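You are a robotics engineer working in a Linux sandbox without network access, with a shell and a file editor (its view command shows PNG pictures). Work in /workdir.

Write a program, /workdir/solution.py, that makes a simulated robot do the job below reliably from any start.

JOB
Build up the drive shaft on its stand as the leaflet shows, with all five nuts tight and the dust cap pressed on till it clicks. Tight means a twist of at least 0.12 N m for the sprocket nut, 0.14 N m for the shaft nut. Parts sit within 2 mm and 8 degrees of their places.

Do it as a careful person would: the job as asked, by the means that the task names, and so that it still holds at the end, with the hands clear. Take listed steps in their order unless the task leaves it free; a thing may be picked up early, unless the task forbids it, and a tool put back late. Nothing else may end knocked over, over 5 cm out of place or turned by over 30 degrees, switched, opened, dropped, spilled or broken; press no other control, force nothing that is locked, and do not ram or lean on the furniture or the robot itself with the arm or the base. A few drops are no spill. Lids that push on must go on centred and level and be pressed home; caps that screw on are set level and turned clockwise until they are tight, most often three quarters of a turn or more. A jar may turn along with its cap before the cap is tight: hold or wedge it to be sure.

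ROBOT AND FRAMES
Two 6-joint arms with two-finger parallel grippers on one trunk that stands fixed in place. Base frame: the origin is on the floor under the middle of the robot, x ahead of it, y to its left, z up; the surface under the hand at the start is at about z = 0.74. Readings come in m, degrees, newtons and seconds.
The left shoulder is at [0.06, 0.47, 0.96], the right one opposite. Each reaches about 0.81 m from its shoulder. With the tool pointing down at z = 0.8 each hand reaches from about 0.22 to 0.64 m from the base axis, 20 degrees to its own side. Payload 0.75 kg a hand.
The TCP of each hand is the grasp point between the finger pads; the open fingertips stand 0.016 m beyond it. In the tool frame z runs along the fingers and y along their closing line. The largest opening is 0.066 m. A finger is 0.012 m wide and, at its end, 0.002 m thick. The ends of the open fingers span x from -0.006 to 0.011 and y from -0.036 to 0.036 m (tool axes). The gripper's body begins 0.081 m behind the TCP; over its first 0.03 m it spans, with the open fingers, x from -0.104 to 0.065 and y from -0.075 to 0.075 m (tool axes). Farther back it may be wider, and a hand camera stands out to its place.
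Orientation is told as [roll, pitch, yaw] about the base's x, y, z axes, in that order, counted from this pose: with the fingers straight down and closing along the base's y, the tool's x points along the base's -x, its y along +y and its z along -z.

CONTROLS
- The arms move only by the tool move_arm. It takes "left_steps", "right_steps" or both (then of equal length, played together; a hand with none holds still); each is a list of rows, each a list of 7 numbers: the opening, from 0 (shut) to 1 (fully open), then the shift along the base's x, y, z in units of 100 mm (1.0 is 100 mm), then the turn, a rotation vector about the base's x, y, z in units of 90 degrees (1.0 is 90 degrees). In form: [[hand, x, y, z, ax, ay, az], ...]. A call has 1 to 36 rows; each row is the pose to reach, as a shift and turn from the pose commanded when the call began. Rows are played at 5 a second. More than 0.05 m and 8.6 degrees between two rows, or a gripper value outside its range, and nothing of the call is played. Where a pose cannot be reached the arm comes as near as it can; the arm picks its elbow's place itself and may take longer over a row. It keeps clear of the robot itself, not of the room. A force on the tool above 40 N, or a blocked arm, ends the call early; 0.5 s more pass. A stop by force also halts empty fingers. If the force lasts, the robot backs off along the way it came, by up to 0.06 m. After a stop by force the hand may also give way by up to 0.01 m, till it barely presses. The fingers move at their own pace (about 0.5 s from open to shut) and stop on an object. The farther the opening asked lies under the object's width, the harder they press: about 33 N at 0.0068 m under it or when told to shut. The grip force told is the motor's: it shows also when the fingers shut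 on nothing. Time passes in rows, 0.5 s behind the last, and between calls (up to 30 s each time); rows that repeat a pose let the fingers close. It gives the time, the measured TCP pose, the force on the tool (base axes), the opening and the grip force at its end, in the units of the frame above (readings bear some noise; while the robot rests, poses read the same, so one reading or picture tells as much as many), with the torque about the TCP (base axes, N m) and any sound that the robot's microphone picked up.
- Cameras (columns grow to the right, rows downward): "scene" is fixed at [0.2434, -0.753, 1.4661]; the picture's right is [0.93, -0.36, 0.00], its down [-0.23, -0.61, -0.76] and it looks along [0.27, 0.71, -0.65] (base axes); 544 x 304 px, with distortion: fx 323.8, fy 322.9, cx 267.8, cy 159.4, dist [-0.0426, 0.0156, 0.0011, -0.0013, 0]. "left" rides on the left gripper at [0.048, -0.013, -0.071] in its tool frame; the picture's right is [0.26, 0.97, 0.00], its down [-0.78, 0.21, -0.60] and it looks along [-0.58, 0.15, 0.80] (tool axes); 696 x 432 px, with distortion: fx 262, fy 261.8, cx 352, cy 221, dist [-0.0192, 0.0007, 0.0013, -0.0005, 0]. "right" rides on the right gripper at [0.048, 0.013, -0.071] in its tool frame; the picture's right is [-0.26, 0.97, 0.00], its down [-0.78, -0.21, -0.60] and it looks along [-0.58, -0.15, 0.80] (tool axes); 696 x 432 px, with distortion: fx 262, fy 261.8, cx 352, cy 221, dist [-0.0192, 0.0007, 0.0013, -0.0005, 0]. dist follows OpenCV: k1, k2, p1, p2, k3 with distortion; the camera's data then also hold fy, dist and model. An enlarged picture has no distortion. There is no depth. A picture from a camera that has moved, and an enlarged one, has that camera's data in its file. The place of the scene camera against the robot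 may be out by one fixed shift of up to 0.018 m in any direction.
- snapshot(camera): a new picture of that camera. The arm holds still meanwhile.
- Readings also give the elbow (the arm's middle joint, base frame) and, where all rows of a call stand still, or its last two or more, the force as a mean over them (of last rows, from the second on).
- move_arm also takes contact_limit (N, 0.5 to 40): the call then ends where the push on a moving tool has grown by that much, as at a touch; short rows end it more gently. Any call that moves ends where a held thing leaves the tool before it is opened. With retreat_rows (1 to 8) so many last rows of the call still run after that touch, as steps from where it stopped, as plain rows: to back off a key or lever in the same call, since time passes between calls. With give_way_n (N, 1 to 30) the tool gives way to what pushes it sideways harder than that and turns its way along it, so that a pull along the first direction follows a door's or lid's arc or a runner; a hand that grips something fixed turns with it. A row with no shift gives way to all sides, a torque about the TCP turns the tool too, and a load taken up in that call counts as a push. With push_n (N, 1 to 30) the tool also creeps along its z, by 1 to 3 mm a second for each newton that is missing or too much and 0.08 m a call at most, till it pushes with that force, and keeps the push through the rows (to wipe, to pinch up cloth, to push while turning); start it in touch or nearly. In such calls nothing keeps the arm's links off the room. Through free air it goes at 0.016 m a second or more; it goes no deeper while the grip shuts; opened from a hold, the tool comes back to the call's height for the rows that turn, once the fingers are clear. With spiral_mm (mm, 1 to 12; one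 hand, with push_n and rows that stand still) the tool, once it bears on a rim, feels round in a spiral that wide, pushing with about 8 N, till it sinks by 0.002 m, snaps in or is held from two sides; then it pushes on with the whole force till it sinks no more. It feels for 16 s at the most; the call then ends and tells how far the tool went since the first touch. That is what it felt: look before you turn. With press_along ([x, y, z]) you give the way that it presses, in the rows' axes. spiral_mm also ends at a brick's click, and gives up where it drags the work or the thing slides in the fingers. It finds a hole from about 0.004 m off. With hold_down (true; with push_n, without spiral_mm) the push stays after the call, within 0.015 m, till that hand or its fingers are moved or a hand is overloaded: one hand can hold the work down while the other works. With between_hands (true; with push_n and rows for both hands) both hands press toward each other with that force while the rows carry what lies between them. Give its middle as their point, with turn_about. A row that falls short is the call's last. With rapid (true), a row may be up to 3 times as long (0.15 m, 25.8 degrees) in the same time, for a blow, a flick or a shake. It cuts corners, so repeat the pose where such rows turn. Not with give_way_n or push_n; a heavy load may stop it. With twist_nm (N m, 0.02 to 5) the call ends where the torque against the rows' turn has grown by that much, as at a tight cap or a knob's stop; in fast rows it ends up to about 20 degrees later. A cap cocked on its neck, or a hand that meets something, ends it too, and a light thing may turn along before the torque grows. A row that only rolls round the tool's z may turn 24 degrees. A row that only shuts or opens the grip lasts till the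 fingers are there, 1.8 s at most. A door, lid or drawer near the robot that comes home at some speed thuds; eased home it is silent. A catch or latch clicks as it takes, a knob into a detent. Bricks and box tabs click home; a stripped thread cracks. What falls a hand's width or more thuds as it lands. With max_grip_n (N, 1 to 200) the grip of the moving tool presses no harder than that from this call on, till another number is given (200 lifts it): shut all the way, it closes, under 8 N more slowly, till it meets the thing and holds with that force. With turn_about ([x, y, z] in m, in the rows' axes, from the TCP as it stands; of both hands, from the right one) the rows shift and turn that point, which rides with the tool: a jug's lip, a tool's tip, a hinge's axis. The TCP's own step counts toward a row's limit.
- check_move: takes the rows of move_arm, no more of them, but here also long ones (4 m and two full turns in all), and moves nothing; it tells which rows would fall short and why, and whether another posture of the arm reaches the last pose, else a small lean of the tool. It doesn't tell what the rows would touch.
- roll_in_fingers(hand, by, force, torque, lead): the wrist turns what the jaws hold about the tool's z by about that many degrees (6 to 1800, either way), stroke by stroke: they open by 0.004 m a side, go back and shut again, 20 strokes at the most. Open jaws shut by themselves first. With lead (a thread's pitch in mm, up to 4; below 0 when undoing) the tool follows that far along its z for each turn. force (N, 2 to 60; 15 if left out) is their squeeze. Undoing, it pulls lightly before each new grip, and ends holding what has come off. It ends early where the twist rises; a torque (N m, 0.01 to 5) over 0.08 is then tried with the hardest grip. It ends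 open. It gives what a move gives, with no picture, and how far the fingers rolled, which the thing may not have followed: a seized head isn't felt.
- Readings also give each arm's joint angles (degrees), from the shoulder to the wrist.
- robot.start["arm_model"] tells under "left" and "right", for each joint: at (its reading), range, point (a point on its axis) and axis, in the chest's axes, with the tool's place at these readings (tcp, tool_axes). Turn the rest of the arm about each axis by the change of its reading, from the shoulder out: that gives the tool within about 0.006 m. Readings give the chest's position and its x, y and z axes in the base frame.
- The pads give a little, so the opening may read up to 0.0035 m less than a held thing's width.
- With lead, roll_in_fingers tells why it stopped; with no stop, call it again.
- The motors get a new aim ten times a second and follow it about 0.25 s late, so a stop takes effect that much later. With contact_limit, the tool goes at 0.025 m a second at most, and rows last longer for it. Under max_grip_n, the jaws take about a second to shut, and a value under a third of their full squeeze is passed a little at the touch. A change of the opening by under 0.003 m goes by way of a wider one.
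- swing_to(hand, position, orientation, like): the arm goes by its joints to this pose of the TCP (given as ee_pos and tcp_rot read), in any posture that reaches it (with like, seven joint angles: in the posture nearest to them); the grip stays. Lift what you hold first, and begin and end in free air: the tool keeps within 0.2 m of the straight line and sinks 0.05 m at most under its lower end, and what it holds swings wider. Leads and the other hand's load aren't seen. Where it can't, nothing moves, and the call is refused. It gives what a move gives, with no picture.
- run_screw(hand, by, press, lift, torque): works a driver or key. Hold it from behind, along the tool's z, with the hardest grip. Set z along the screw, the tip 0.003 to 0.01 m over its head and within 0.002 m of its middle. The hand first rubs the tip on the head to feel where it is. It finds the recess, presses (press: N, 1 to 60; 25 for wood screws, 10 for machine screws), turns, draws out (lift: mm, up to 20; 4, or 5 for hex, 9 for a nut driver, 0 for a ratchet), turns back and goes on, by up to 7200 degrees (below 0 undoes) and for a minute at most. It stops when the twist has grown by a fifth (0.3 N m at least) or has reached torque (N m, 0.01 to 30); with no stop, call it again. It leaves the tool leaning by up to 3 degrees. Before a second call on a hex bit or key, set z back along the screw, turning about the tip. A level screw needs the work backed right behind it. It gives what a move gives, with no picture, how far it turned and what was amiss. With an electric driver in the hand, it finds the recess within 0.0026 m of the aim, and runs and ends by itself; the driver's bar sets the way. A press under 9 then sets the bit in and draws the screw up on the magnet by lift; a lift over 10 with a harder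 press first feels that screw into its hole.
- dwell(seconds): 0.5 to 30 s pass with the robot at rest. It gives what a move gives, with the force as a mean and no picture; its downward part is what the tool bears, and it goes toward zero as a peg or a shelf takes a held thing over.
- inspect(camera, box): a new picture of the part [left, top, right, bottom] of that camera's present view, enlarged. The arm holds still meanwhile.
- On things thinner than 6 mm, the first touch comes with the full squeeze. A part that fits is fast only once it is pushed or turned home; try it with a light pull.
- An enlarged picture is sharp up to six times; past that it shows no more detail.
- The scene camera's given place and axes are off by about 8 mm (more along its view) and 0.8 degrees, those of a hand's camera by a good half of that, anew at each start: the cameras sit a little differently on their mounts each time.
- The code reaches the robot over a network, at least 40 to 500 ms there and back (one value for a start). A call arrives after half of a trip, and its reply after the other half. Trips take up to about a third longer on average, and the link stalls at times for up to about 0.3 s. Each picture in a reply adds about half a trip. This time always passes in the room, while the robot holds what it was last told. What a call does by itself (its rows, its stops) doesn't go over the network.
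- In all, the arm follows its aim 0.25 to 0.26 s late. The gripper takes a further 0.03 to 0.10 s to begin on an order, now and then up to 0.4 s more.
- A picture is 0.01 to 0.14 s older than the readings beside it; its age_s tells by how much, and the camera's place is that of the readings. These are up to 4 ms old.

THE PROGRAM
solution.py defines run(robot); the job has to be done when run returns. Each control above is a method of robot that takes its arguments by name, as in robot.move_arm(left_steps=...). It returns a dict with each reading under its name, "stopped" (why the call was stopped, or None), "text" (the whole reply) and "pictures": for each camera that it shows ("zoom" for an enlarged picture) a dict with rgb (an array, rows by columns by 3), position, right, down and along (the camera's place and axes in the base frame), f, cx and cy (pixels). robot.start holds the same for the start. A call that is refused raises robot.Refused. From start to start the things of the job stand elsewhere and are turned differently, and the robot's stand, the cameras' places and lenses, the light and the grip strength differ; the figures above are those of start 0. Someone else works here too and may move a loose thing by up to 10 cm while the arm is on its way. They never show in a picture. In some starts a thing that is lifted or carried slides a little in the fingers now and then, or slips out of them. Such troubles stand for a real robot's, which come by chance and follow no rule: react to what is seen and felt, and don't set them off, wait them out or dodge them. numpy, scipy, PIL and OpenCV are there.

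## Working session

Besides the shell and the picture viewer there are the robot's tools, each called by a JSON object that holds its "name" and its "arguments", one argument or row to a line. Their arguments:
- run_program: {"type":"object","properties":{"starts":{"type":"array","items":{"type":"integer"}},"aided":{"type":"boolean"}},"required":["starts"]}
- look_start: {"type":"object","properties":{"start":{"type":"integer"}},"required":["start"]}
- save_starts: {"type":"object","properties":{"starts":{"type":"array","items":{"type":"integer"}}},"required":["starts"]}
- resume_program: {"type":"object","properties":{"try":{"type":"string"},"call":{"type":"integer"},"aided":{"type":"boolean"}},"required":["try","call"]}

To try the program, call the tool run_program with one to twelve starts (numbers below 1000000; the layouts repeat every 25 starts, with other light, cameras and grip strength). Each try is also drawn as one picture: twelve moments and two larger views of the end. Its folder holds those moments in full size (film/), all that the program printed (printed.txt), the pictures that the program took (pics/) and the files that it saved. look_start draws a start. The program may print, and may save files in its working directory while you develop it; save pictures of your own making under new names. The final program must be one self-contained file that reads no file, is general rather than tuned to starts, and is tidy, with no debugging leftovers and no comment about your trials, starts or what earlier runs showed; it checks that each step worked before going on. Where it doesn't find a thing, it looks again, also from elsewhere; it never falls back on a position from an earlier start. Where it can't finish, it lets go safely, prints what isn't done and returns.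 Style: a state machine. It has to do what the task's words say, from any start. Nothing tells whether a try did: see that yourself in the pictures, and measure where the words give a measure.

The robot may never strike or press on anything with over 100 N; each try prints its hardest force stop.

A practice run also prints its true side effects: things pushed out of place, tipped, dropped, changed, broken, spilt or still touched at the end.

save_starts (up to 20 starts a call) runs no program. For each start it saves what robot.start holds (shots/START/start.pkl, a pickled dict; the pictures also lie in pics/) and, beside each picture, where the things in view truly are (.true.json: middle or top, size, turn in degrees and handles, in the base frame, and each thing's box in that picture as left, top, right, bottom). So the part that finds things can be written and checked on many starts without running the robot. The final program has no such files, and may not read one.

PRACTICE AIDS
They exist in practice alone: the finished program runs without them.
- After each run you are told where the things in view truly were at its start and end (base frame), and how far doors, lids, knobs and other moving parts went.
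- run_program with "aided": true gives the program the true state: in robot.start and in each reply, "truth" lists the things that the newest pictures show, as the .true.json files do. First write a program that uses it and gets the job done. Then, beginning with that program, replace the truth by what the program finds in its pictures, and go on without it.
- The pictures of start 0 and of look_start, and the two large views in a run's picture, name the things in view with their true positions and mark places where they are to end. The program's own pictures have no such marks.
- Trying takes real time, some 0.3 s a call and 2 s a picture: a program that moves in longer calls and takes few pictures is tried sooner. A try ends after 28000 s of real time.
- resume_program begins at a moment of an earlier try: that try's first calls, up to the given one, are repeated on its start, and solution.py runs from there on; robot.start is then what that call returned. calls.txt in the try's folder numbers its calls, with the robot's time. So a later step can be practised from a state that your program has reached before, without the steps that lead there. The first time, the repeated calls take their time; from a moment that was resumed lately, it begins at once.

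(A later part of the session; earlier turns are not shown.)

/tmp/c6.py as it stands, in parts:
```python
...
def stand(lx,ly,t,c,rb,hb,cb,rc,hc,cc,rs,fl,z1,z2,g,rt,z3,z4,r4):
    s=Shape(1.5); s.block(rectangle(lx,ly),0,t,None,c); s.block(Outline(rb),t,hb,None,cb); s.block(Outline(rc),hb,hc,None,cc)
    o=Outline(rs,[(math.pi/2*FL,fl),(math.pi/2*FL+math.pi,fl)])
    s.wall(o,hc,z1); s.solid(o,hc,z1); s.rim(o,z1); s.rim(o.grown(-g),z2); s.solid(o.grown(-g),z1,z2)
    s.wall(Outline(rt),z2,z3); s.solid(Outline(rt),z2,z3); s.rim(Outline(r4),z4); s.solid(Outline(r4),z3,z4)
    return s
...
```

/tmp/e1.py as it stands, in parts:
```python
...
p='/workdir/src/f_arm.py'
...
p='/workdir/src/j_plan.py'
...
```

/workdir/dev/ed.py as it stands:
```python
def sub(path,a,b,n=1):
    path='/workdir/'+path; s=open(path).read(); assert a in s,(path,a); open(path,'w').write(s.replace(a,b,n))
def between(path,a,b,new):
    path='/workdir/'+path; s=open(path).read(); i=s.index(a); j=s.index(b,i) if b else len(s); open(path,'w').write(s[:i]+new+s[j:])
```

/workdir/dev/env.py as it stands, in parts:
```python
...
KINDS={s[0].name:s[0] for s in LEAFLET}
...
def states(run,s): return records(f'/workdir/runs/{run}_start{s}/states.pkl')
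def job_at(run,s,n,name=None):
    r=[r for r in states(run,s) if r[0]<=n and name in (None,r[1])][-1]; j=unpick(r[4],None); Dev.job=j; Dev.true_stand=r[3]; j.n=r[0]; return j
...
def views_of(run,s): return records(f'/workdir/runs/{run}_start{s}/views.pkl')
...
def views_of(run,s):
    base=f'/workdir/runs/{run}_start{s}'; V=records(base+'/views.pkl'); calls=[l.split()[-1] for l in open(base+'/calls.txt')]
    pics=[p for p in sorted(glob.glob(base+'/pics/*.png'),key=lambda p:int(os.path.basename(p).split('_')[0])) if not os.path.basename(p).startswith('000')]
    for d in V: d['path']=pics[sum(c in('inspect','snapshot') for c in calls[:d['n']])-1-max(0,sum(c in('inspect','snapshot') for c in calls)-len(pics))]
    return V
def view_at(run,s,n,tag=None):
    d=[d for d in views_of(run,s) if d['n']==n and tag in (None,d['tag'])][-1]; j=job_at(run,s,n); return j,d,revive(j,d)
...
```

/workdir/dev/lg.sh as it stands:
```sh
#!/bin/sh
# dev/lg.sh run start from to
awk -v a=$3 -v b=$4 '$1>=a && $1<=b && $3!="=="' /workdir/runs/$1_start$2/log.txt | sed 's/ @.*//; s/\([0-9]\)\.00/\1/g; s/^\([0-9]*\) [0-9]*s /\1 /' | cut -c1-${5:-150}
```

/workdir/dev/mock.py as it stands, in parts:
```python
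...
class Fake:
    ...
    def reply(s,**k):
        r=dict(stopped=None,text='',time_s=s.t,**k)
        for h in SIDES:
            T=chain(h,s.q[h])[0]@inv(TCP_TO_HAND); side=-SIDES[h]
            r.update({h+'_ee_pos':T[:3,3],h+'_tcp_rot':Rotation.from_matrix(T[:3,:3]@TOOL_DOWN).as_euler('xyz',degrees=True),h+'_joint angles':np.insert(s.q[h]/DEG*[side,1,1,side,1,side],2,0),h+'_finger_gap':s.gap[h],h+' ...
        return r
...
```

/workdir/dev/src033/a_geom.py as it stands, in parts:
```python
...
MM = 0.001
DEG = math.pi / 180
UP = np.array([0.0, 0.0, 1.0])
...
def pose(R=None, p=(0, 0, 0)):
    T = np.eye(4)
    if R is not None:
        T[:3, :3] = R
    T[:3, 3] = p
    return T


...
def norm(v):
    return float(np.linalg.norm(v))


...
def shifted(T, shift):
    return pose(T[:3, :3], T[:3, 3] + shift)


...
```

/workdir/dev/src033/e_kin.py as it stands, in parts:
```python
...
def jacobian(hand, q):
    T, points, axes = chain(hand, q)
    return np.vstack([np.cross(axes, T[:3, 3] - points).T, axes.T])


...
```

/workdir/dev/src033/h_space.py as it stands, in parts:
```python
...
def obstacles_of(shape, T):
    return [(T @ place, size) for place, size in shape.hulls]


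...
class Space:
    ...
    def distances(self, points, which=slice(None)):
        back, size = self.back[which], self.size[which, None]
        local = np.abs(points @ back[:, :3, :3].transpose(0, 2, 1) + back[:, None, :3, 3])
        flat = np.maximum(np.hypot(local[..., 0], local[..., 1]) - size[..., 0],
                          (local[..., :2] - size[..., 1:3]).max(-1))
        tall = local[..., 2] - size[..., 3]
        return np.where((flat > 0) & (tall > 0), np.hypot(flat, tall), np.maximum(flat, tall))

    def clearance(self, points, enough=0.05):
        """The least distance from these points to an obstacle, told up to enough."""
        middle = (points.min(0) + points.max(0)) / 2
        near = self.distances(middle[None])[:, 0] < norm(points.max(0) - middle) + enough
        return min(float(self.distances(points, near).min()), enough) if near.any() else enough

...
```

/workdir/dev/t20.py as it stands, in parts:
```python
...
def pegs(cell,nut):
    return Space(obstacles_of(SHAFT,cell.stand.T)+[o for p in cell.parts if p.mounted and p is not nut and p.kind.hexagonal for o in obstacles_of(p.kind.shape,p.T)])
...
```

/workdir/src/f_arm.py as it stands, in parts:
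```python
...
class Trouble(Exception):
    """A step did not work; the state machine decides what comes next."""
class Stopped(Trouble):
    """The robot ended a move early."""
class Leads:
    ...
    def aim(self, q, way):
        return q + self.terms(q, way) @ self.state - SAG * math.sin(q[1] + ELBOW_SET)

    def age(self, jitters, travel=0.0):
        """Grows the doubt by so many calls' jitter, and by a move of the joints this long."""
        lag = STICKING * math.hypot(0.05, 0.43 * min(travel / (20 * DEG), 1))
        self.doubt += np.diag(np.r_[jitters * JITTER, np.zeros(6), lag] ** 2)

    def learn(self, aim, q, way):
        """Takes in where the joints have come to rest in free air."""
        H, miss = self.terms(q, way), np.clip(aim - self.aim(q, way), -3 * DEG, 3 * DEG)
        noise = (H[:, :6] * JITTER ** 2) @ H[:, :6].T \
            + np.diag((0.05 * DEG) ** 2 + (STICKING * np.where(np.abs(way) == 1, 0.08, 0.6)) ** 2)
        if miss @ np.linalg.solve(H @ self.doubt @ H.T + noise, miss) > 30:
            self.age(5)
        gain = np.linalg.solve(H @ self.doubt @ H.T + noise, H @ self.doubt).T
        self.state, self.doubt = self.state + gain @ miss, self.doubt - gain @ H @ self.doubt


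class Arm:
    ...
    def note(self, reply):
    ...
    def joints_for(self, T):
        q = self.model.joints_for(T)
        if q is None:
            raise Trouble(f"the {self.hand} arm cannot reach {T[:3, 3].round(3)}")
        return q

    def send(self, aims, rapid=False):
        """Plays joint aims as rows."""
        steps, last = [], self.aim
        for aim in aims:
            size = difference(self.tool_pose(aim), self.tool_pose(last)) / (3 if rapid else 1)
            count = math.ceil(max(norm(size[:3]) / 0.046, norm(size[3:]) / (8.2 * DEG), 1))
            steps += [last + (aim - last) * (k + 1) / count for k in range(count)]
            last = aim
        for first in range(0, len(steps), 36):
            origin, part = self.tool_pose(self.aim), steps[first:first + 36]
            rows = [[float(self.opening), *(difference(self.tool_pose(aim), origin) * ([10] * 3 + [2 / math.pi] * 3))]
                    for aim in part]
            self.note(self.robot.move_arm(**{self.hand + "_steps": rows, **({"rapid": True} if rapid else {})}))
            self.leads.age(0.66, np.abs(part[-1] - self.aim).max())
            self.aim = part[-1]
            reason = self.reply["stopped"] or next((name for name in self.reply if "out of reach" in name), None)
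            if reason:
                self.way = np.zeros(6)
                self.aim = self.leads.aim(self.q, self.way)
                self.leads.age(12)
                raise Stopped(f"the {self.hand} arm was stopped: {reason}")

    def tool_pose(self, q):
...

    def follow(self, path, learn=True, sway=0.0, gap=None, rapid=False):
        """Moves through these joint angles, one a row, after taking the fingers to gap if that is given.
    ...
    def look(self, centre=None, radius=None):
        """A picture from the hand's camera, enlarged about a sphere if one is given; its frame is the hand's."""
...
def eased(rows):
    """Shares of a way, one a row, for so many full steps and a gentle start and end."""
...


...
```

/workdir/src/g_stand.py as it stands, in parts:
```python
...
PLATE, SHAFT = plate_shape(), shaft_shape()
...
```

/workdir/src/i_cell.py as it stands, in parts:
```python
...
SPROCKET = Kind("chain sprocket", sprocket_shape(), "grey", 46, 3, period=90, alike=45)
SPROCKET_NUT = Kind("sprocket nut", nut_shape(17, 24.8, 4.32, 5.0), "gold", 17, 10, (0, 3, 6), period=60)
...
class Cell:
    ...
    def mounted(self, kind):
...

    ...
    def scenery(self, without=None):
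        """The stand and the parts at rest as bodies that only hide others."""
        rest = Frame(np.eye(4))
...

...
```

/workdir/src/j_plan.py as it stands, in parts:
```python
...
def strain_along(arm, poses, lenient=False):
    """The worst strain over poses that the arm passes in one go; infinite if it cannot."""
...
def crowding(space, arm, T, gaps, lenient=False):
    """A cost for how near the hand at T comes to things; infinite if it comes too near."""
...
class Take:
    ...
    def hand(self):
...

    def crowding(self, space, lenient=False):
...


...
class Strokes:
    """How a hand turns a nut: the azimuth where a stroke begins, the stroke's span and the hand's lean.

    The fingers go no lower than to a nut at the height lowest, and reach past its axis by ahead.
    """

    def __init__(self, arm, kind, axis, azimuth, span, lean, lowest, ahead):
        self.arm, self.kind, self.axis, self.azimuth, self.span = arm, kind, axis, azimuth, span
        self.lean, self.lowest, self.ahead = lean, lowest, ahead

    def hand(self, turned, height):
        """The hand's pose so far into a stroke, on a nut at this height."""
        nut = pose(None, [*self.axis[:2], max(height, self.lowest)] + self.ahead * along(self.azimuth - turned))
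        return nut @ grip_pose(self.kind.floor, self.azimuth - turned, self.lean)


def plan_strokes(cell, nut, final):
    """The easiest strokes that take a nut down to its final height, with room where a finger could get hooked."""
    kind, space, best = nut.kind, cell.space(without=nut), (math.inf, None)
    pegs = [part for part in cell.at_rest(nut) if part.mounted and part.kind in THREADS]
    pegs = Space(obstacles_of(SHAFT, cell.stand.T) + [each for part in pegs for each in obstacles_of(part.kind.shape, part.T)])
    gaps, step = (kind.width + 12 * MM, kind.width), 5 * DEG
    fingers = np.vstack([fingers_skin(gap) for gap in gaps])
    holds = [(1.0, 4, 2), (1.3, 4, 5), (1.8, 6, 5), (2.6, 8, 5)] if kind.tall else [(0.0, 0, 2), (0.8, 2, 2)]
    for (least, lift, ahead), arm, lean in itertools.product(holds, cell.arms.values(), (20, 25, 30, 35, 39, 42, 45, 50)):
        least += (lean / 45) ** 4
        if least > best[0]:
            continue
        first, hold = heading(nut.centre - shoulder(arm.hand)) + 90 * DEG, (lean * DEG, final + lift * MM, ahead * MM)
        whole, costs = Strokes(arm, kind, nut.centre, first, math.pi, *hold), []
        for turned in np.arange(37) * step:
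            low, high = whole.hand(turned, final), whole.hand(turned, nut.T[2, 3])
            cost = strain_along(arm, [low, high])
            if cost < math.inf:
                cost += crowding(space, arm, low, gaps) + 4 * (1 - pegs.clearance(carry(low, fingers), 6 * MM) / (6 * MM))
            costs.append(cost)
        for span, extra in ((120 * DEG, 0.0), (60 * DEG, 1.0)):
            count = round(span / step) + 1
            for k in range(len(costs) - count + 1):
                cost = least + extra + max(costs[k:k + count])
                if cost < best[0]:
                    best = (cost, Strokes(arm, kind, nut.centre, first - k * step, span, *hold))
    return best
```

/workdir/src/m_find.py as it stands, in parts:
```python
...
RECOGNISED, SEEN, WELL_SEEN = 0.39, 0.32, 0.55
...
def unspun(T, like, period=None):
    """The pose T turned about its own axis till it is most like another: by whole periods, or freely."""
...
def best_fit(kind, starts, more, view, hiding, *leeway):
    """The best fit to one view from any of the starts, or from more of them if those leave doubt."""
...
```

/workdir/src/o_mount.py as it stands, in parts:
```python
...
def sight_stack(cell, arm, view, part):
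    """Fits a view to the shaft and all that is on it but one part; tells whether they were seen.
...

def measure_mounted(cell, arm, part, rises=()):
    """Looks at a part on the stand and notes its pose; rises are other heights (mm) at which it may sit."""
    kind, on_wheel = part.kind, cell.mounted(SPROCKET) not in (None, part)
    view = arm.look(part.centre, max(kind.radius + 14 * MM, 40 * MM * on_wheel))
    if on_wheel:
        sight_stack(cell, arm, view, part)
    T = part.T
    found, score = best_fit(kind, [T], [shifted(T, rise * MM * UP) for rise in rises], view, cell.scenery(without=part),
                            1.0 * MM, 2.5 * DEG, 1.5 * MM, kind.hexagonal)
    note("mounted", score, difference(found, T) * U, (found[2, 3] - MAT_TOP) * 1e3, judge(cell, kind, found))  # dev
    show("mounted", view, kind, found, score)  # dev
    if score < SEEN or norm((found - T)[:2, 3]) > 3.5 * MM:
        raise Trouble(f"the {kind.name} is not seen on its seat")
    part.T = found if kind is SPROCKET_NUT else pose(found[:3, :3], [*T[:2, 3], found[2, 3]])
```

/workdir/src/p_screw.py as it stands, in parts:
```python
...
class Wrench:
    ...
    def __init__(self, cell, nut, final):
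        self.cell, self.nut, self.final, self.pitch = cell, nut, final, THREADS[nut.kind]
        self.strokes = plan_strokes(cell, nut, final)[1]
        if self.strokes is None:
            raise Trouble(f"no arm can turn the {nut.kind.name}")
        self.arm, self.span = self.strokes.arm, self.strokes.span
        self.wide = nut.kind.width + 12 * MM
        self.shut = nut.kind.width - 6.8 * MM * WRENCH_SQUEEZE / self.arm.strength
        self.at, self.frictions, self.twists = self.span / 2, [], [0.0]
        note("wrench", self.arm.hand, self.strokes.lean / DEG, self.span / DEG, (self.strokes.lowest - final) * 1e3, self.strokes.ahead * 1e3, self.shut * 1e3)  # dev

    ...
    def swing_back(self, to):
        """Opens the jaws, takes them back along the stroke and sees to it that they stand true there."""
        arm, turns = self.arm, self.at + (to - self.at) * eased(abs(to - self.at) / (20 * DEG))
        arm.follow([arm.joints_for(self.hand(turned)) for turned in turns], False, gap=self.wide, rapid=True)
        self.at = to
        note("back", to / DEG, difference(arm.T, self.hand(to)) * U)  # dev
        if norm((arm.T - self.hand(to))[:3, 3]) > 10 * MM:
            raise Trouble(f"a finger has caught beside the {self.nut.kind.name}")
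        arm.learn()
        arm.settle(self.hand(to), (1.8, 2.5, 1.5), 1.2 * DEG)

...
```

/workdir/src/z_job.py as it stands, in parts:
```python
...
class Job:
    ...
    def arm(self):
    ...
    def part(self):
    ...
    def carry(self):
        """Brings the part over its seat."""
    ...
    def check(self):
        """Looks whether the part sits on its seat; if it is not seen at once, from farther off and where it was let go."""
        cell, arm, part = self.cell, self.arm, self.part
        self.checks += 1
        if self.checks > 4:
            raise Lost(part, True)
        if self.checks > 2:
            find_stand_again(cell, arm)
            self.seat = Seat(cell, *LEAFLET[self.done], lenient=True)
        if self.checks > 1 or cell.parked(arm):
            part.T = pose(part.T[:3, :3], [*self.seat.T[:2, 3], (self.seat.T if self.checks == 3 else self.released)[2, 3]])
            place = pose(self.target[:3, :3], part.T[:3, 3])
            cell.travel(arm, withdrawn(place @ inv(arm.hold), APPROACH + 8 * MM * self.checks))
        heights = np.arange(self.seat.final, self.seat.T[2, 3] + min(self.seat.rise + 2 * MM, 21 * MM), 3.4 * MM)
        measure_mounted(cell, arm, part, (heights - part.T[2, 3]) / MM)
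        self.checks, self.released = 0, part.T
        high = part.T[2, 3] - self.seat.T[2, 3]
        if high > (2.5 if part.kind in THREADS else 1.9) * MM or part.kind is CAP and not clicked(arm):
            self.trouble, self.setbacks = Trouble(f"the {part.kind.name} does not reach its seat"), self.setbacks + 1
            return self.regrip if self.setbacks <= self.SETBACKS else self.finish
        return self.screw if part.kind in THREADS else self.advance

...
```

```bash
cd /workdir; for x in "105 725 740" "106 678 692" "107 697 712" "108 588 603" "100 119 130" "104 93 104" "105 903 925" "111 283 296" "110 150 175"; do set -- $x; echo "--- $1"; dev/lg.sh 035 $1 $2 $3 130 | grep -v "^[0-9]* \(over\|settled\|carry\|lift\|stack\|round\|mounted\)" | head -14; done
```

```text
--- 105
726 plan sprocket nut 4.73 left -55 [322.4 5.4 760.2] [381.3 44.8 751.0]
729 seen 0.26 [3.5 2.9 1.4 3.8 -7.5 -2.6] err[-0.6 -0.2 1.7] tilt 89/91
729 TROUBLE Lost the sprocket nut is not where it was
736 found sprocket nut 0.45 [326.3 6.2 760.2] 91.50
736 plan sprocket nut 5.87 left -55 [326.3 6.2 760.2] [321.6 4.4 751.0]
739 seen 0.61 [0.8 0.4 -0.4 2.9 -4.7 0.9] err[0.6 -1.9 -0.2] tilt 90/91
--- 106
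678 plan sprocket nut 0.59 right 25 [311.0 -307.9 763.4] None
681 seen 0.10 [-1.1 -3.5 0.0 0.0 0.0 -1.3] err[-52.7 0.5 0.4] tilt 0/0 yaw-16
681 TROUBLE Lost the sprocket nut is not where it was
685 found sprocket nut 0.53 [362.2 -313.4 763.4] 0
685 plan sprocket nut 0.43 right 25 [362.2 -313.4 763.4] None
687 seen 0.65 [-0.6 0.8 0.0 0.0 0.0 0.3] err[-1.0 -0.8 0.4] tilt 0/0 yaw+29
689 down [-0.6 2.6 2.0 0.3 -0.2 -0.1] [0.5 0.9 1.9]
--- 107
698 plan sprocket nut 1.24 right 45 [348.4 -211.1 763.4] None
701 seen 0.13 [2.3 3.0 0.0 0.0 0.0 -7.5] err[-40.8 23.1 0.4] tilt 0/0 yaw+6
701 TROUBLE Lost the sprocket nut is not where it was
705 found sprocket nut 0.54 [393.9 -232.5 763.4] 0
705 plan sprocket nut 1.15 right 45 [393.9 -232.5 763.4] None
707 seen 0.61 [-0.4 -0.7 0.0 0.0 0.0 -2.1] err[1.9 -1.9 0.4] tilt 0/0 yaw-30
709 down [0.5 -0.3 0.7 -0.1 -0.3 -0.1] [-3.9 -4.2 3.2]
710 closed 15.90 31.80 [1.5 -0.2 0.6 0.1 -0.3 -0.1]
712 hold 0.66 [0.9 -0.1 -0.1 -0.4 0.1 -0.0] 15.90 err[2.3 -2.2 -1.0] tilt 1/0 yaw-30
--- 108
590 plan sprocket nut 0.11 left 25 [419.3 78.4 763.4] None
592 seen 0.01 [-3.1 1.9 0.0 0.0 0.0 -1.8] err[-0.6 -76.9 0.4] tilt 0/0 yaw+3
592 TROUBLE Lost the sprocket nut is not where it was
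599 found sprocket nut 0.52 [416.7 177.0 763.4] 0
599 plan sprocket nut 0.13 left 20 [416.7 177.0 763.4] None
602 seen 0.61 [-0.7 0.2 0.0 0.0 0.0 0.5] err[0.3 1.9 0.4] tilt 0/0 yaw+29
--- 100
122 seen 0.07 [-0.7 0.5 0.0 0.0 0.0 35.4] err[10.0 -19.6 0.0] tilt 0/0 yaw+36
122 TROUBLE Lost the red disc hub is not where it was
129 found red disc hub 0.63 [358.9 29.7 762.0] 0
129 plan red disc hub 0.42 right 45 [358.9 29.7 762.0] None
--- 104
94 seen 0.76 [1.2 5.7 0.0 0.0 0.0 -0.0] err[-4.6 -12.1 0.0] tilt 0/1
94 plan short spacer 0.55 left 40 [334.3 -29.0 757.0] None
96 seen 0.03 [5.3 -0.6 0.0 0.0 0.0 -0.0] err[-14.3 -62.7 0.0] tilt 0/0
96 TROUBLE Lost the short spacer is not where it was
103 found short spacer 0.59 [353.7 34.2 757.0] 0
103 plan short spacer 0.49 right 35 [353.7 34.2 757.0] None
--- 105
905 down [1.5 -0.4 2.6 0.1 -0.0 -0.0] [-4.1 6.9 2.7]
911 closed 39.70 28.10 [-0.1 1.0 -1.4 0.4 0.4 0.1]
911 TROUBLE Trouble the fingers have missed the shaft washer
914 plan shaft washer 0.97 right 35 [343.8 -156.2 760.5] None
917 seen 0.67 [-2.0 -0.9 0.0 0.0 0.0 -0.0] err[0.3 -3.6 0.5] tilt 0/0
920 down [0.1 -0.2 0.7 0.1 -0.2 -0.1] [0.0 -0.4 2.7]
921 closed 33 28.10 [-0.1 0.4 0.2 0.2 -0.1 0.2]
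923 hold 0.60 [-0.3 -0.2 0.2 -0.0 -0.0 0.0] 33 err[0.9 -2.8 -0.1] tilt 1/0
925 hold 0.60 [0.1 -0.1 -0.0 0.2 -0.0 -0.1] 33 err[0.3 -1.2 0.5] tilt 0/1
--- 111
287 seen 0.58 [0.4 1.2 0.0 0.0 0.0 0.0] err[0.8 1.0 0.0] tilt 0/0 yaw+0
289 down [2.0 0.6 5.7 0.3 -0.8 0.1] [2.0 0.4 2.7]
289 TROUBLE Trouble the fingers do not get down beside the blue sprocket hub
290 plan blue sprocket hub 0.34 right 35 [616.0 -135.3 762.0] None
292 seen 0.56 [0.2 0.3 0.0 0.0 0.0 -0.0] err[1.0 1.3 0.0] tilt 0/0 yaw+0
295 down [1.3 0.2 3.4 0.1 -0.2 0.1] [-3.8 -1.4 2.3]
--- 110
150 closed 45 32.60 [0.2 0.4 -0.6 0.1 0.3 -0.0]
152 hold 0.64 [0.0 0.2 -0.2 0.2 -0.1 -0.1] 45 err[3.7 -0.1 -0.5] tilt 8/8 yaw-1
154 hold 0.67 [0.1 -0.1 -0.0 -0.0 0.1 0.0] 45 err[0.4 -0.8 0.1] tilt 1/1 yaw-1
155 free [0.8 1.0 -0.4 -0.2 -0.1 -0.2]
156 free [0.7 1.1 1.9 -0.6 -0.1 0.0]
157 lower 0 6.36 11.36 6.71 14.66 [1.3 0.8] [0.6 0.2 3.4]
158 lower 0 -0.34 6.50 0.18 14.48 [1.8 0.2] [-2.5 2.7 4.1]
159 lower 1 -0.52 6.50 -0.18 14.66 [1.6 1.6] [-2.1 2.2 2.7]
160 lower 2 -0.34 6.50 0.18 14.48 [3.5 0.5] [1.0 0.9 3.8]
161 lower 3 -0.52 6.50 -0.04 14.52 [3.0 1.4] [-1.5 3.1 5.3]
162 lower 4 -0.48 6.50 0.23 14.29 [4.9 -1.5] [0.5 -1.0 4.9]
162 TROUBLE Caught the brake disc sticks on its way down
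```

```bash
cd /workdir; export OMP_NUM_THREADS=1; cat > /tmp/e.py <<'EOF'
exec(open('/workdir/dev/ed.py').read())
sub('src/f_arm.py','''            origin, part = self.tool_pose(self.aim), steps[first:first + 36]
''','''            origin, part, before = self.tool_pose(self.aim), steps[first:first + 36], self.q
''')
sub('src/f_arm.py','''                self.way = np.zeros(6)
                self.aim = self.leads.aim(self.q, self.way)
                self.leads.age(12)
                raise Stopped(f"the {self.hand} arm was stopped: {reason}")
''','''                self.way = np.zeros(6)
                self.aim = self.leads.after_stop(self.q, self.reply["stopped"] and np.abs(self.q - before).max() > 0.3 * DEG)
                raise Stopped(f"the {self.hand} arm was stopped: {reason}")
''')
sub('src/f_arm.py','''    def learn(self, aim, q, way):
''','''    def after_stop(self, q, moving):
        """The robot's own aim after a stop at q: a moving arm is told to stay where it is, and so loses its lead."""
        lead = self.aim(q, np.zeros(6)) - q
        lost = jacobian(self.hand, q) @ lead
        self.age(12)
        self.doubt[:6, :6] += np.outer(lost, lost) / 4
        return q + lead * (0.1 if moving else 1.0)

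    def learn(self, aim, q, way):
''')
between('src/o_mount.py','def measure_mounted(','    note("mounted"','''def measure_mounted(cell, arm, part, rises=(), doubt=1 * MM):
    """Looks at a part on the stand and notes its pose; rises are other heights (mm) at which it may sit."""
    kind, on_wheel = part.kind, cell.mounted(SPROCKET) not in (None, part)
    view = arm.look(part.centre, max(kind.radius + 14 * MM, 40 * MM * on_wheel))
    if on_wheel:
        sight_stack(cell, arm, view, part)
    T = part.T
    found, score = best_fit(kind, [T], [shifted(T, rise * MM * UP) for rise in rises], view, cell.scenery(without=part),
                            doubt, 2.5 * DEG, 1.5 * MM, bool(kind.period))
    aside = norm((found - T)[:2, 3])
''')
sub('src/o_mount.py','''    if score < SEEN or norm((found - T)[:2, 3]) > 3.5 * MM:
        raise Trouble(f"the {kind.name} is not seen on its seat")
    part.T = found if kind is SPROCKET_NUT else pose(found[:3, :3], [*T[:2, 3], found[2, 3]])
''','''    if score < SEEN or aside > 3.5 * doubt:
        raise Trouble(f"the {kind.name} is not seen on its seat")
    part.T = found if kind is SPROCKET_NUT or aside > 3.5 * MM else pose(found[:3, :3], [*T[:2, 3], found[2, 3]])
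''')
sub('src/z_job.py','''(heights - part.T[2, 3]) / MM)''','''(heights - part.T[2, 3]) / MM, (4 if part.kind.wide and self.checks > 1 else 1) * MM)''')
EOF
python3 /tmp/e.py; cat > /tmp/t.py <<'EOF'
exec(open('/workdir/dev/env.py').read())
QUIET=False
def redo(run,s,n,doubt):
    j,d,v=view_at(run,s,n,'mounted'); cell=j.cell; arm=v.arm; kind=KINDS[d['kind']]; part=[p for p in cell.parts if p.kind is kind and p.mounted][-1]
    arm.look=lambda *a: v
    heights=np.arange(j.seat.final,j.seat.T[2,3]+min(j.seat.rise+2*MM,21*MM),3.4*MM); t=time.time(); print(s,n,'was %.2f'%d['score'],end=' ')
    try: measure_mounted(cell,arm,part,(heights-part.T[2,3])/MM,doubt*MM)
    except Trouble as e: print('   ',e)
    print('    %.1fs'%(time.time()-t),end='')
for s,ns in ((109,(307,309,313,317)),(111,(334,336,340,344)),(101,(386,388,392,396))):
    for k,n in enumerate(ns): redo('035',s,n,4 if k else 1)
for s in (100,103,104,105,106,107,108,110):
    for d in views_of('035',s):
        if d['tag']=='mounted' and KINDS[d['kind']].wide: redo('035',s,d['n'],1)
EOF
python3 /tmp/t.py 2>&1 | cut -c1-150
```

```text
109 307 was 0.25 mounted 0.48 [0.2 -0.2 -0.4 0.1 -0.1 4.0] 138.57 err[0.2 -0.2 0.1] tilt 0/0 yaw+0
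    1.7s109 309 was 0.24 mounted 0.49 [-0.0 -0.1 -0.4 0.1 -0.1 4.0] 138.61 err[-0.0 -0.1 0.1] tilt 0/0 yaw+0
    1.7s109 313 was 0.23 mounted 0.51 [0.3 -0.3 -0.4 0.0 -0.0 3.9] 138.61 err[0.3 -0.3 0.1] tilt 0/0 yaw-0
    1.7s109 317 was 0.26 mounted 0.52 [0.0 -0.4 0.2 0.0 -0.0 3.9] 139.16 err[0.0 -0.4 0.7] tilt 0/0 yaw-0
    1.7s111 334 was 0.24 mounted 0.55 [-0.2 -0.8 0.1 0.1 -0.0 -3.4] 139.13 err[-0.2 -0.8 0.6] tilt 0/0 yaw-0
    0.6s111 336 was 0.25 mounted 0.56 [-0.1 -0.9 -0.0 -0.0 -0.0 -3.5] 138.99 err[-0.1 -0.9 0.5] tilt 0/0 yaw-0
    0.2s111 340 was 0.25 mounted 0.54 [-0.2 -0.7 0.2 -0.1 -0.0 -3.5] 139.22 err[-0.2 -0.7 0.7] tilt 0/0 yaw-0
    1.7s111 344 was 0.57 mounted 0.57 [-0.2 -0.7 0.4 -0.0 -0.0 -3.4] 139.38 err[-0.2 -0.7 0.9] tilt 0/0 yaw-0
    0.2s101 386 was 0.14 mounted 0.10 [-1.5 -0.2 -11.8 0.4 1.0 38.7] 153.40 err[-0.4 8.0 -0.1] tilt 1/1 yaw+39
    the chain sprocket is not seen on its seat
    1.4s101 388 was 0.11 mounted 0.50 [-1.1 -7.6 -12.0 2.5 -0.6 0.1] 153.25 err[-0.1 0.3 -0.3] tilt 1/1 yaw+1
    1.5s101 392 was 0.11 mounted 0.52 [-1.1 -7.7 14.4 2.3 -0.6 -0.0] 153.44 err[-0.1 0.2 -0.1] tilt 1/1 yaw+0
    1.6s101 396 was 0.12 mounted 0.51 [-1.0 -7.4 -12.1 2.5 -0.7 0.0] 153.09 err[0.0 0.4 -0.4] tilt 1/1 yaw+0
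    1.6s100 158 was 0.57 mounted 0.57 [0.3 1.0 -0.6 0.1 0.0 -1.4] 51.38 err[0.3 1.0 -0.6] tilt 0/0 yaw+0
    0.3s100 184 was 0.70 mounted 0.70 [0.0 0.2 -0.4 0.1 -0.0 0.5] 58.58 err[0.0 0.2 0.1] tilt 0/0 yaw+1
    0.2s100 305 was 0.55 mounted 0.55 [0.2 -0.2 -1.0 -0.0 0.1 3.7] 131.01 err[0.2 -0.2 -1.0] tilt 0/0 yaw+0
    0.5s100 326 was 0.54 mounted 0.54 [0.6 -0.1 -0.3 0.2 -0.1 -0.1] 138.68 err[0.6 -0.1 0.2] tilt 0/0 yaw+0
    1.6s103 163 was 0.52 mounted 0.52 [0.4 0.7 -0.5 -0.2 0.0 -1.3] 51.53 err[0.4 0.7 -0.5] tilt 0/0 yaw-0
    2.3s103 185 was 0.54 mounted 0.54 [0.7 0.5 -0.0 -0.0 0.1 -2.3] 58.95 err[0.7 -0.5 0.5] tilt 0/0 yaw+0
    1.4s103 314 was 0.46 mounted 0.46 [0.0 -0.3 -0.4 -0.1 0.1 0.0] 131.63 err[1.1 -0.3 -0.4] tilt 0/0 yaw-0
    3.2s103 336 was 0.54 mounted 0.54 [0.3 -0.1 0.3 -0.2 0.0 -0.2] 139.25 err[1.3 -0.1 0.8] tilt 0/0 yaw-0
    1.7s104 158 was 0.57 mounted 0.57 [-0.3 0.2 -0.6 0.1 0.0 -0.1] 51.41 err[-0.3 0.2 -0.6] tilt 0/0 yaw-1
    0.3s104 182 was 0.66 mounted 0.66 [-0.7 1.5 0.1 0.0 0.2 -2.7] 59.14 err[0.3 0.5 0.6] tilt 0/0 yaw-0
    0.2s104 335 was 0.54 mounted 0.54 [0.2 0.1 -1.1 -0.2 0.1 -2.5] 130.93 err[0.3 0.1 -1.1] tilt 0/0 yaw-1
    3.2s104 358 was 0.55 mounted 0.55 [0.1 -0.5 -0.5 -0.2 0.1 1.8] 138.49 err[1.1 -0.5 -0.0] tilt 0/0 yaw-1
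    0.2s105 166 was 0.47 mounted 0.48 [0.1 -0.5 -1.5 -0.1 0.1 -88.3] 50.51 err[0.1 -0.5 -1.5] tilt 0/0 yaw-90
    2.6s105 187 was 0.57 mounted 0.57 [-0.2 0.6 0.1 -0.0 0.1 -1.8] 59.14 err[-0.2 -0.4 0.6] tilt 0/0 yaw+0
    0.2s105 309 was 0.55 mounted 0.55 [-0.3 -0.6 -0.7 -0.0 0.1 0.5] 131.33 err[-0.3 -0.6 -0.7] tilt 0/0 yaw-0
    0.5s105 334 was 0.58 mounted 0.58 [-0.7 0.5 0.2 0.0 0.1 -0.1] 139.17 err[0.3 0.5 0.7] tilt 0/0 yaw+1
    0.2s106 148 was 0.56 mounted 0.56 [0.3 -0.2 -0.2 0.0 0.0 2.9] 51.77 err[0.3 -0.2 -0.2] tilt 0/0 yaw-1
    0.3s106 172 was 0.64 mounted 0.66 [-0.1 -0.2 -0.4 -0.1 -0.0 -4.0] 58.65 err[-0.1 -0.1 0.1] tilt 0/0 yaw-1
    0.2s106 289 was 0.54 mounted 0.54 [0.3 -0.2 -0.4 -0.1 0.2 -0.6] 131.61 err[1.3 -0.2 -0.4] tilt 0/0 yaw-0
    3.3s106 313 was 0.54 mounted 0.54 [-0.4 -1.0 -0.2 -0.1 0.2 3.3] 138.80 err[0.6 -1.0 0.3] tilt 0/0 yaw-1
    1.6s107 145 was 0.55 mounted 0.56 [0.5 -0.0 -0.9 0.0 -0.0 -89.4] 51.08 err[0.5 -0.0 -0.9] tilt 0/0 yaw+90
    0.3s107 167 was 0.65 mounted 0.65 [0.2 0.6 0.3 0.2 0.0 0.5] 59.32 err[0.2 -0.4 0.8] tilt 0/0 yaw+1
    0.2s107 303 was 0.52 mounted 0.52 [0.5 0.7 -0.1 -0.0 -0.0 4.6] 131.85 err[0.5 0.7 -0.1] tilt 0/0 yaw-0
    2.9s107 328 was 0.49 mounted 0.48 [-0.6 -0.4 -0.2 -0.0 0.0 -0.0] 138.83 err[0.4 -0.4 0.3] tilt 0/0 yaw-0
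    1.5s108 143 was 0.49 mounted 0.49 [0.2 0.8 -0.7 -0.0 0.0 -0.0] 51.30 err[0.2 0.8 -0.7] tilt 0/0 yaw-1
    2.3s108 163 was 0.57 mounted 0.57 [-0.6 0.4 -0.1 0.2 0.0 -0.1] 58.91 err[0.4 -0.7 0.4] tilt 0/0 yaw-0
    0.2s108 319 was 0.56 mounted 0.56 [0.4 0.1 -0.7 -0.1 0.1 0.1] 131.31 err[0.4 0.1 -0.7] tilt 0/0 yaw-0
    0.5s108 356 was 0.53 mounted 0.53 [-1.1 0.3 -0.1 0.0 0.1 -0.3] 138.92 err[-0.1 -0.7 0.4] tilt 0/0 yaw-1
    1.7s110 141 was 0.62 mounted 0.62 [0.2 0.3 -0.6 -0.2 -0.1 0.0] 51.37 err[0.2 0.3 -0.6] tilt 0/0 yaw-1
    0.3s110 192 was 0.71 mounted 0.71 [0.2 -0.4 -0.3 -0.1 -0.0 -2.5] 58.69 err[0.2 -0.3 0.2] tilt 0/0 yaw-1
    0.2s110 319 was 0.51 mounted 0.51 [0.8 -0.2 -0.2 0.0 0.2 1.1] 131.78 err[0.8 -0.2 -0.2] tilt 0/0 yaw-0
    3.2s110 341 was 0.55 mounted 0.55 [-0.8 -0.7 -0.1 0.1 0.1 -0.3] 138.95 err[0.2 0.3 0.4] tilt 0/0 yaw-1
    0.2s
```

```bash
cd /workdir; export OMP_NUM_THREADS=1; cat > /tmp/e.py <<'EOF'
exec(open('/workdir/dev/ed.py').read())
sub('src/o_mount.py','''    aside = norm((found - T)[:2, 3])
''','''    found, aside = unspun(found, T, kind.alike), norm((found - T)[:2, 3])
''')
sub('src/j_plan.py','''    The fingers go no lower than to a nut at the height lowest, and reach past its axis by ahead.
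    """

    def __init__(self, arm, kind, axis, azimuth, span, lean, lowest, ahead):
        self.arm, self.kind, self.axis, self.azimuth, self.span = arm, kind, axis, azimuth, span
        self.lean, self.lowest, self.ahead = lean, lowest, ahead
''','''    The fingers go no lower than to a nut at the height lowest, and reach past its axis by ahead.
    On their way back they rise by hop, if they would else pass close over the shaft's tip.
    """

    def __init__(self, arm, kind, axis, azimuth, span, lean, lowest, ahead, hop=0.0):
        self.arm, self.kind, self.axis, self.azimuth, self.span = arm, kind, axis, azimuth, span
        self.lean, self.lowest, self.ahead, self.hop = lean, lowest, ahead, hop
''')
sub('src/j_plan.py','''        whole, costs = Strokes(arm, kind, nut.centre, first, math.pi, *hold), []
''','''        whole, costs, rooms = Strokes(arm, kind, nut.centre, first, math.pi, *hold), [], []
''')
sub('src/j_plan.py','''            cost = strain_along(arm, [low, high])
            if cost < math.inf:
                cost += crowding(space, arm, low, gaps) + 4 * (1 - pegs.clearance(carry(low, fingers), 6 * MM) / (6 * MM))
            costs.append(cost)
''','''            cost = strain_along(arm, [low, high])
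            rooms.append(pegs.clearance(carry(low, fingers), 6 * MM) if cost < math.inf else 0.0)
            costs.append(cost + crowding(space, arm, low, gaps) + 4 * (1 - rooms[-1] / (6 * MM)) if cost < math.inf else cost)
''')
sub('src/j_plan.py','''                    best = (cost, Strokes(arm, kind, nut.centre, first - k * step, span, *hold))
''','''                    hop = 9 * MM * (min(rooms[k + 1:k + count - 1]) < 5.5 * MM)
                    best = (cost, Strokes(arm, kind, nut.centre, first - k * step, span, *hold, hop))
''')
sub('src/p_screw.py','''        arm, turns = self.arm, self.at + (to - self.at) * eased(abs(to - self.at) / (20 * DEG))
        arm.follow([arm.joints_for(self.hand(turned)) for turned in turns], False, gap=self.wide, rapid=True)
''','''        arm, turns = self.arm, self.at + (to - self.at) * eased(abs(to - self.at) / (20 * DEG))
        way = [self.hand(turned) for turned in turns]
        if self.strokes.hop and abs(to - self.at) > 5 * DEG:
            height = max(self.strokes.lowest + self.strokes.hop, self.nut.T[2, 3])
            way = [self.strokes.hand(turned, height) for turned in (self.at, self.at, *turns)] + way[-1:]
        arm.follow([arm.joints_for(T) for T in way], False, gap=self.wide, rapid=True)
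''')
sub('src/p_screw.py','self.strokes.ahead * 1e3, self.shut * 1e3)','self.strokes.ahead * 1e3, self.shut * 1e3, self.strokes.hop * 1e3)')
EOF
python3 /tmp/e.py; cat > /tmp/t.py <<'EOF'
src=open('/workdir/dev/t21.py').read().split("if __name__")[0]; exec(src)
def dense(gap):
    P=[]
    for back in np.arange(0,55,1.):
        for x in np.linspace(-5-0.365*back,5+0.19*back,15):
            for y in np.linspace(0.1*back,1.6+0.44*back,4): P.append([x,y,-back])
    one=np.array(P)*MM+[0,gap/2,0]; return np.vstack([one,one*[1,-1,1]])
for s in (100,103,106,107,108,111):
  for r in [r for r in states('035',s) if r[1]=='screw']:
    j=job_at('035',s,r[0],'screw'); cell=j.cell; nut=j.part; c,S=plan_strokes(cell,nut,j.seat.final)
    sh=Space(obstacles_of(SHAFT,cell.stand.T)) if nut.kind is SPROCKET_NUT else Space([e for p in cell.parts if p.kind is SPROCKET_NUT for e in obstacles_of(p.kind.shape,p.T)])
    def cl(gap,h): F=dense(gap); return np.array([sh.distances(carry(S.hand(t,h),F)).min()*1e3 for t in np.arange(0,S.span+.01,7.5*DEG)])
    o=cl(nut.kind.width+.012,j.seat.final)
    if o.min()>7 and not S.hop: continue
    q=[S.arm.model.joints_for(S.hand(t,S.lowest+S.hop)) for t in (0,S.span)]
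    print(s,r[2],S.arm.hand[0],'%.1f lean %d span %d lift %d ahead %d hop %d'%(c,round(S.lean/DEG),round(S.span/DEG),round((S.lowest-j.seat.final)*1e3),S.ahead*1e3,S.hop*1e3),'open %.1f ends %.1f %.1f shut %.1f hop %.1f'%(o.min(),o[0],o[-1],cl(nut.kind.width,j.seat.final).min(),cl(nut.kind.width+.012,S.lowest+S.hop).min()),'q3',[round(x[2]/DEG) for x in q])
EOF
python3 /tmp/t.py
```

```text
100 10 l 4.5 lean 30 span 60 lift 4 ahead 2 hop 9 open 1.6 ends 15.1 4.8 shut 4.9 hop 7.6 q3 [26, 36]
100 11 l 1.7 lean 35 span 120 lift 4 ahead 2 hop 0 open 6.3 ends 24.3 6.3 shut 11.8 hop 6.3 q3 [49, 48]
100 15 l 2.9 lean 30 span 60 lift 0 ahead 2 hop 9 open 3.2 ends 6.6 3.6 shut 7.1 hop 9.0 q3 [44, 55]
103 10 r 3.5 lean 30 span 60 lift 6 ahead 5 hop 9 open 4.2 ends 7.5 15.8 shut 7.9 hop 10.2 q3 [42, 49]
103 11 r 1.4 lean 30 span 120 lift 4 ahead 2 hop 0 open 6.2 ends 6.2 24.5 shut 11.7 hop 6.2 q3 [58, 51]
103 13 r 1.5 lean 30 span 120 lift 4 ahead 2 hop 0 open 5.8 ends 24.2 5.8 shut 11.3 hop 5.8 q3 [49, 58]
103 15 r 2.3 lean 25 span 60 lift 0 ahead 2 hop 9 open 4.4 ends 5.1 5.0 shut 8.6 hop 9.7 q3 [53, 53]
106 10 l 4.2 lean 30 span 60 lift 4 ahead 2 hop 9 open 1.9 ends 12.7 7.1 shut 5.2 hop 7.9 q3 [32, 32]
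106 10 l 3.9 lean 30 span 60 lift 6 ahead 5 hop 9 open 4.0 ends 10.5 10.2 shut 7.6 hop 9.9 q3 [39, 39]
106 15 l 2.5 lean 30 span 60 lift 0 ahead 2 hop 9 open 4.3 ends 4.3 6.3 shut 7.6 hop 9.5 q3 [51, 51]
107 10 l 4.8 lean 35 span 60 lift 6 ahead 5 hop 9 open 2.8 ends 19.3 2.8 shut 6.0 hop 9.1 q3 [35, 44]
107 11 l 1.6 lean 35 span 120 lift 4 ahead 2 hop 0 open 6.8 ends 23.8 6.8 shut 12.3 hop 6.8 q3 [50, 50]
107 15 l 2.8 lean 30 span 60 lift 0 ahead 2 hop 9 open 3.5 ends 7.2 3.8 shut 7.4 hop 9.3 q3 [45, 56]
108 10 l 3.6 lean 30 span 60 lift 6 ahead 5 hop 0 open 4.3 ends 21.1 4.3 shut 7.8 hop 4.3 q3 [43, 48]
108 12 l 1.8 lean 35 span 120 lift 4 ahead 2 hop 0 open 4.3 ends 4.3 25.8 shut 9.8 hop 4.3 q3 [65, 46]
108 13 l 3.5 lean 25 span 60 lift 4 ahead 5 hop 9 open 3.5 ends 7.9 13.5 shut 7.5 hop 9.1 q3 [37, 43]
108 15 l 2.2 lean 30 span 120 lift 0 ahead 2 hop 9 open 3.5 ends 4.4 7.5 shut 7.4 hop 9.2 q3 [40, 39]
111 10 l 4.9 lean 35 span 60 lift 6 ahead 5 hop 9 open 2.7 ends 15.2 5.4 shut 5.9 hop 9.1 q3 [35, 35]
111 11 l 1.9 lean 39 span 120 lift 4 ahead 2 hop 0 open 6.4 ends 24.8 6.4 shut 11.9 hop 6.4 q3 [48, 48]
111 15 l 3.1 lean 30 span 60 lift 0 ahead 2 hop 9 open 3.1 ends 6.1 3.1 shut 6.9 hop 8.9 q3 [43, 49]
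```

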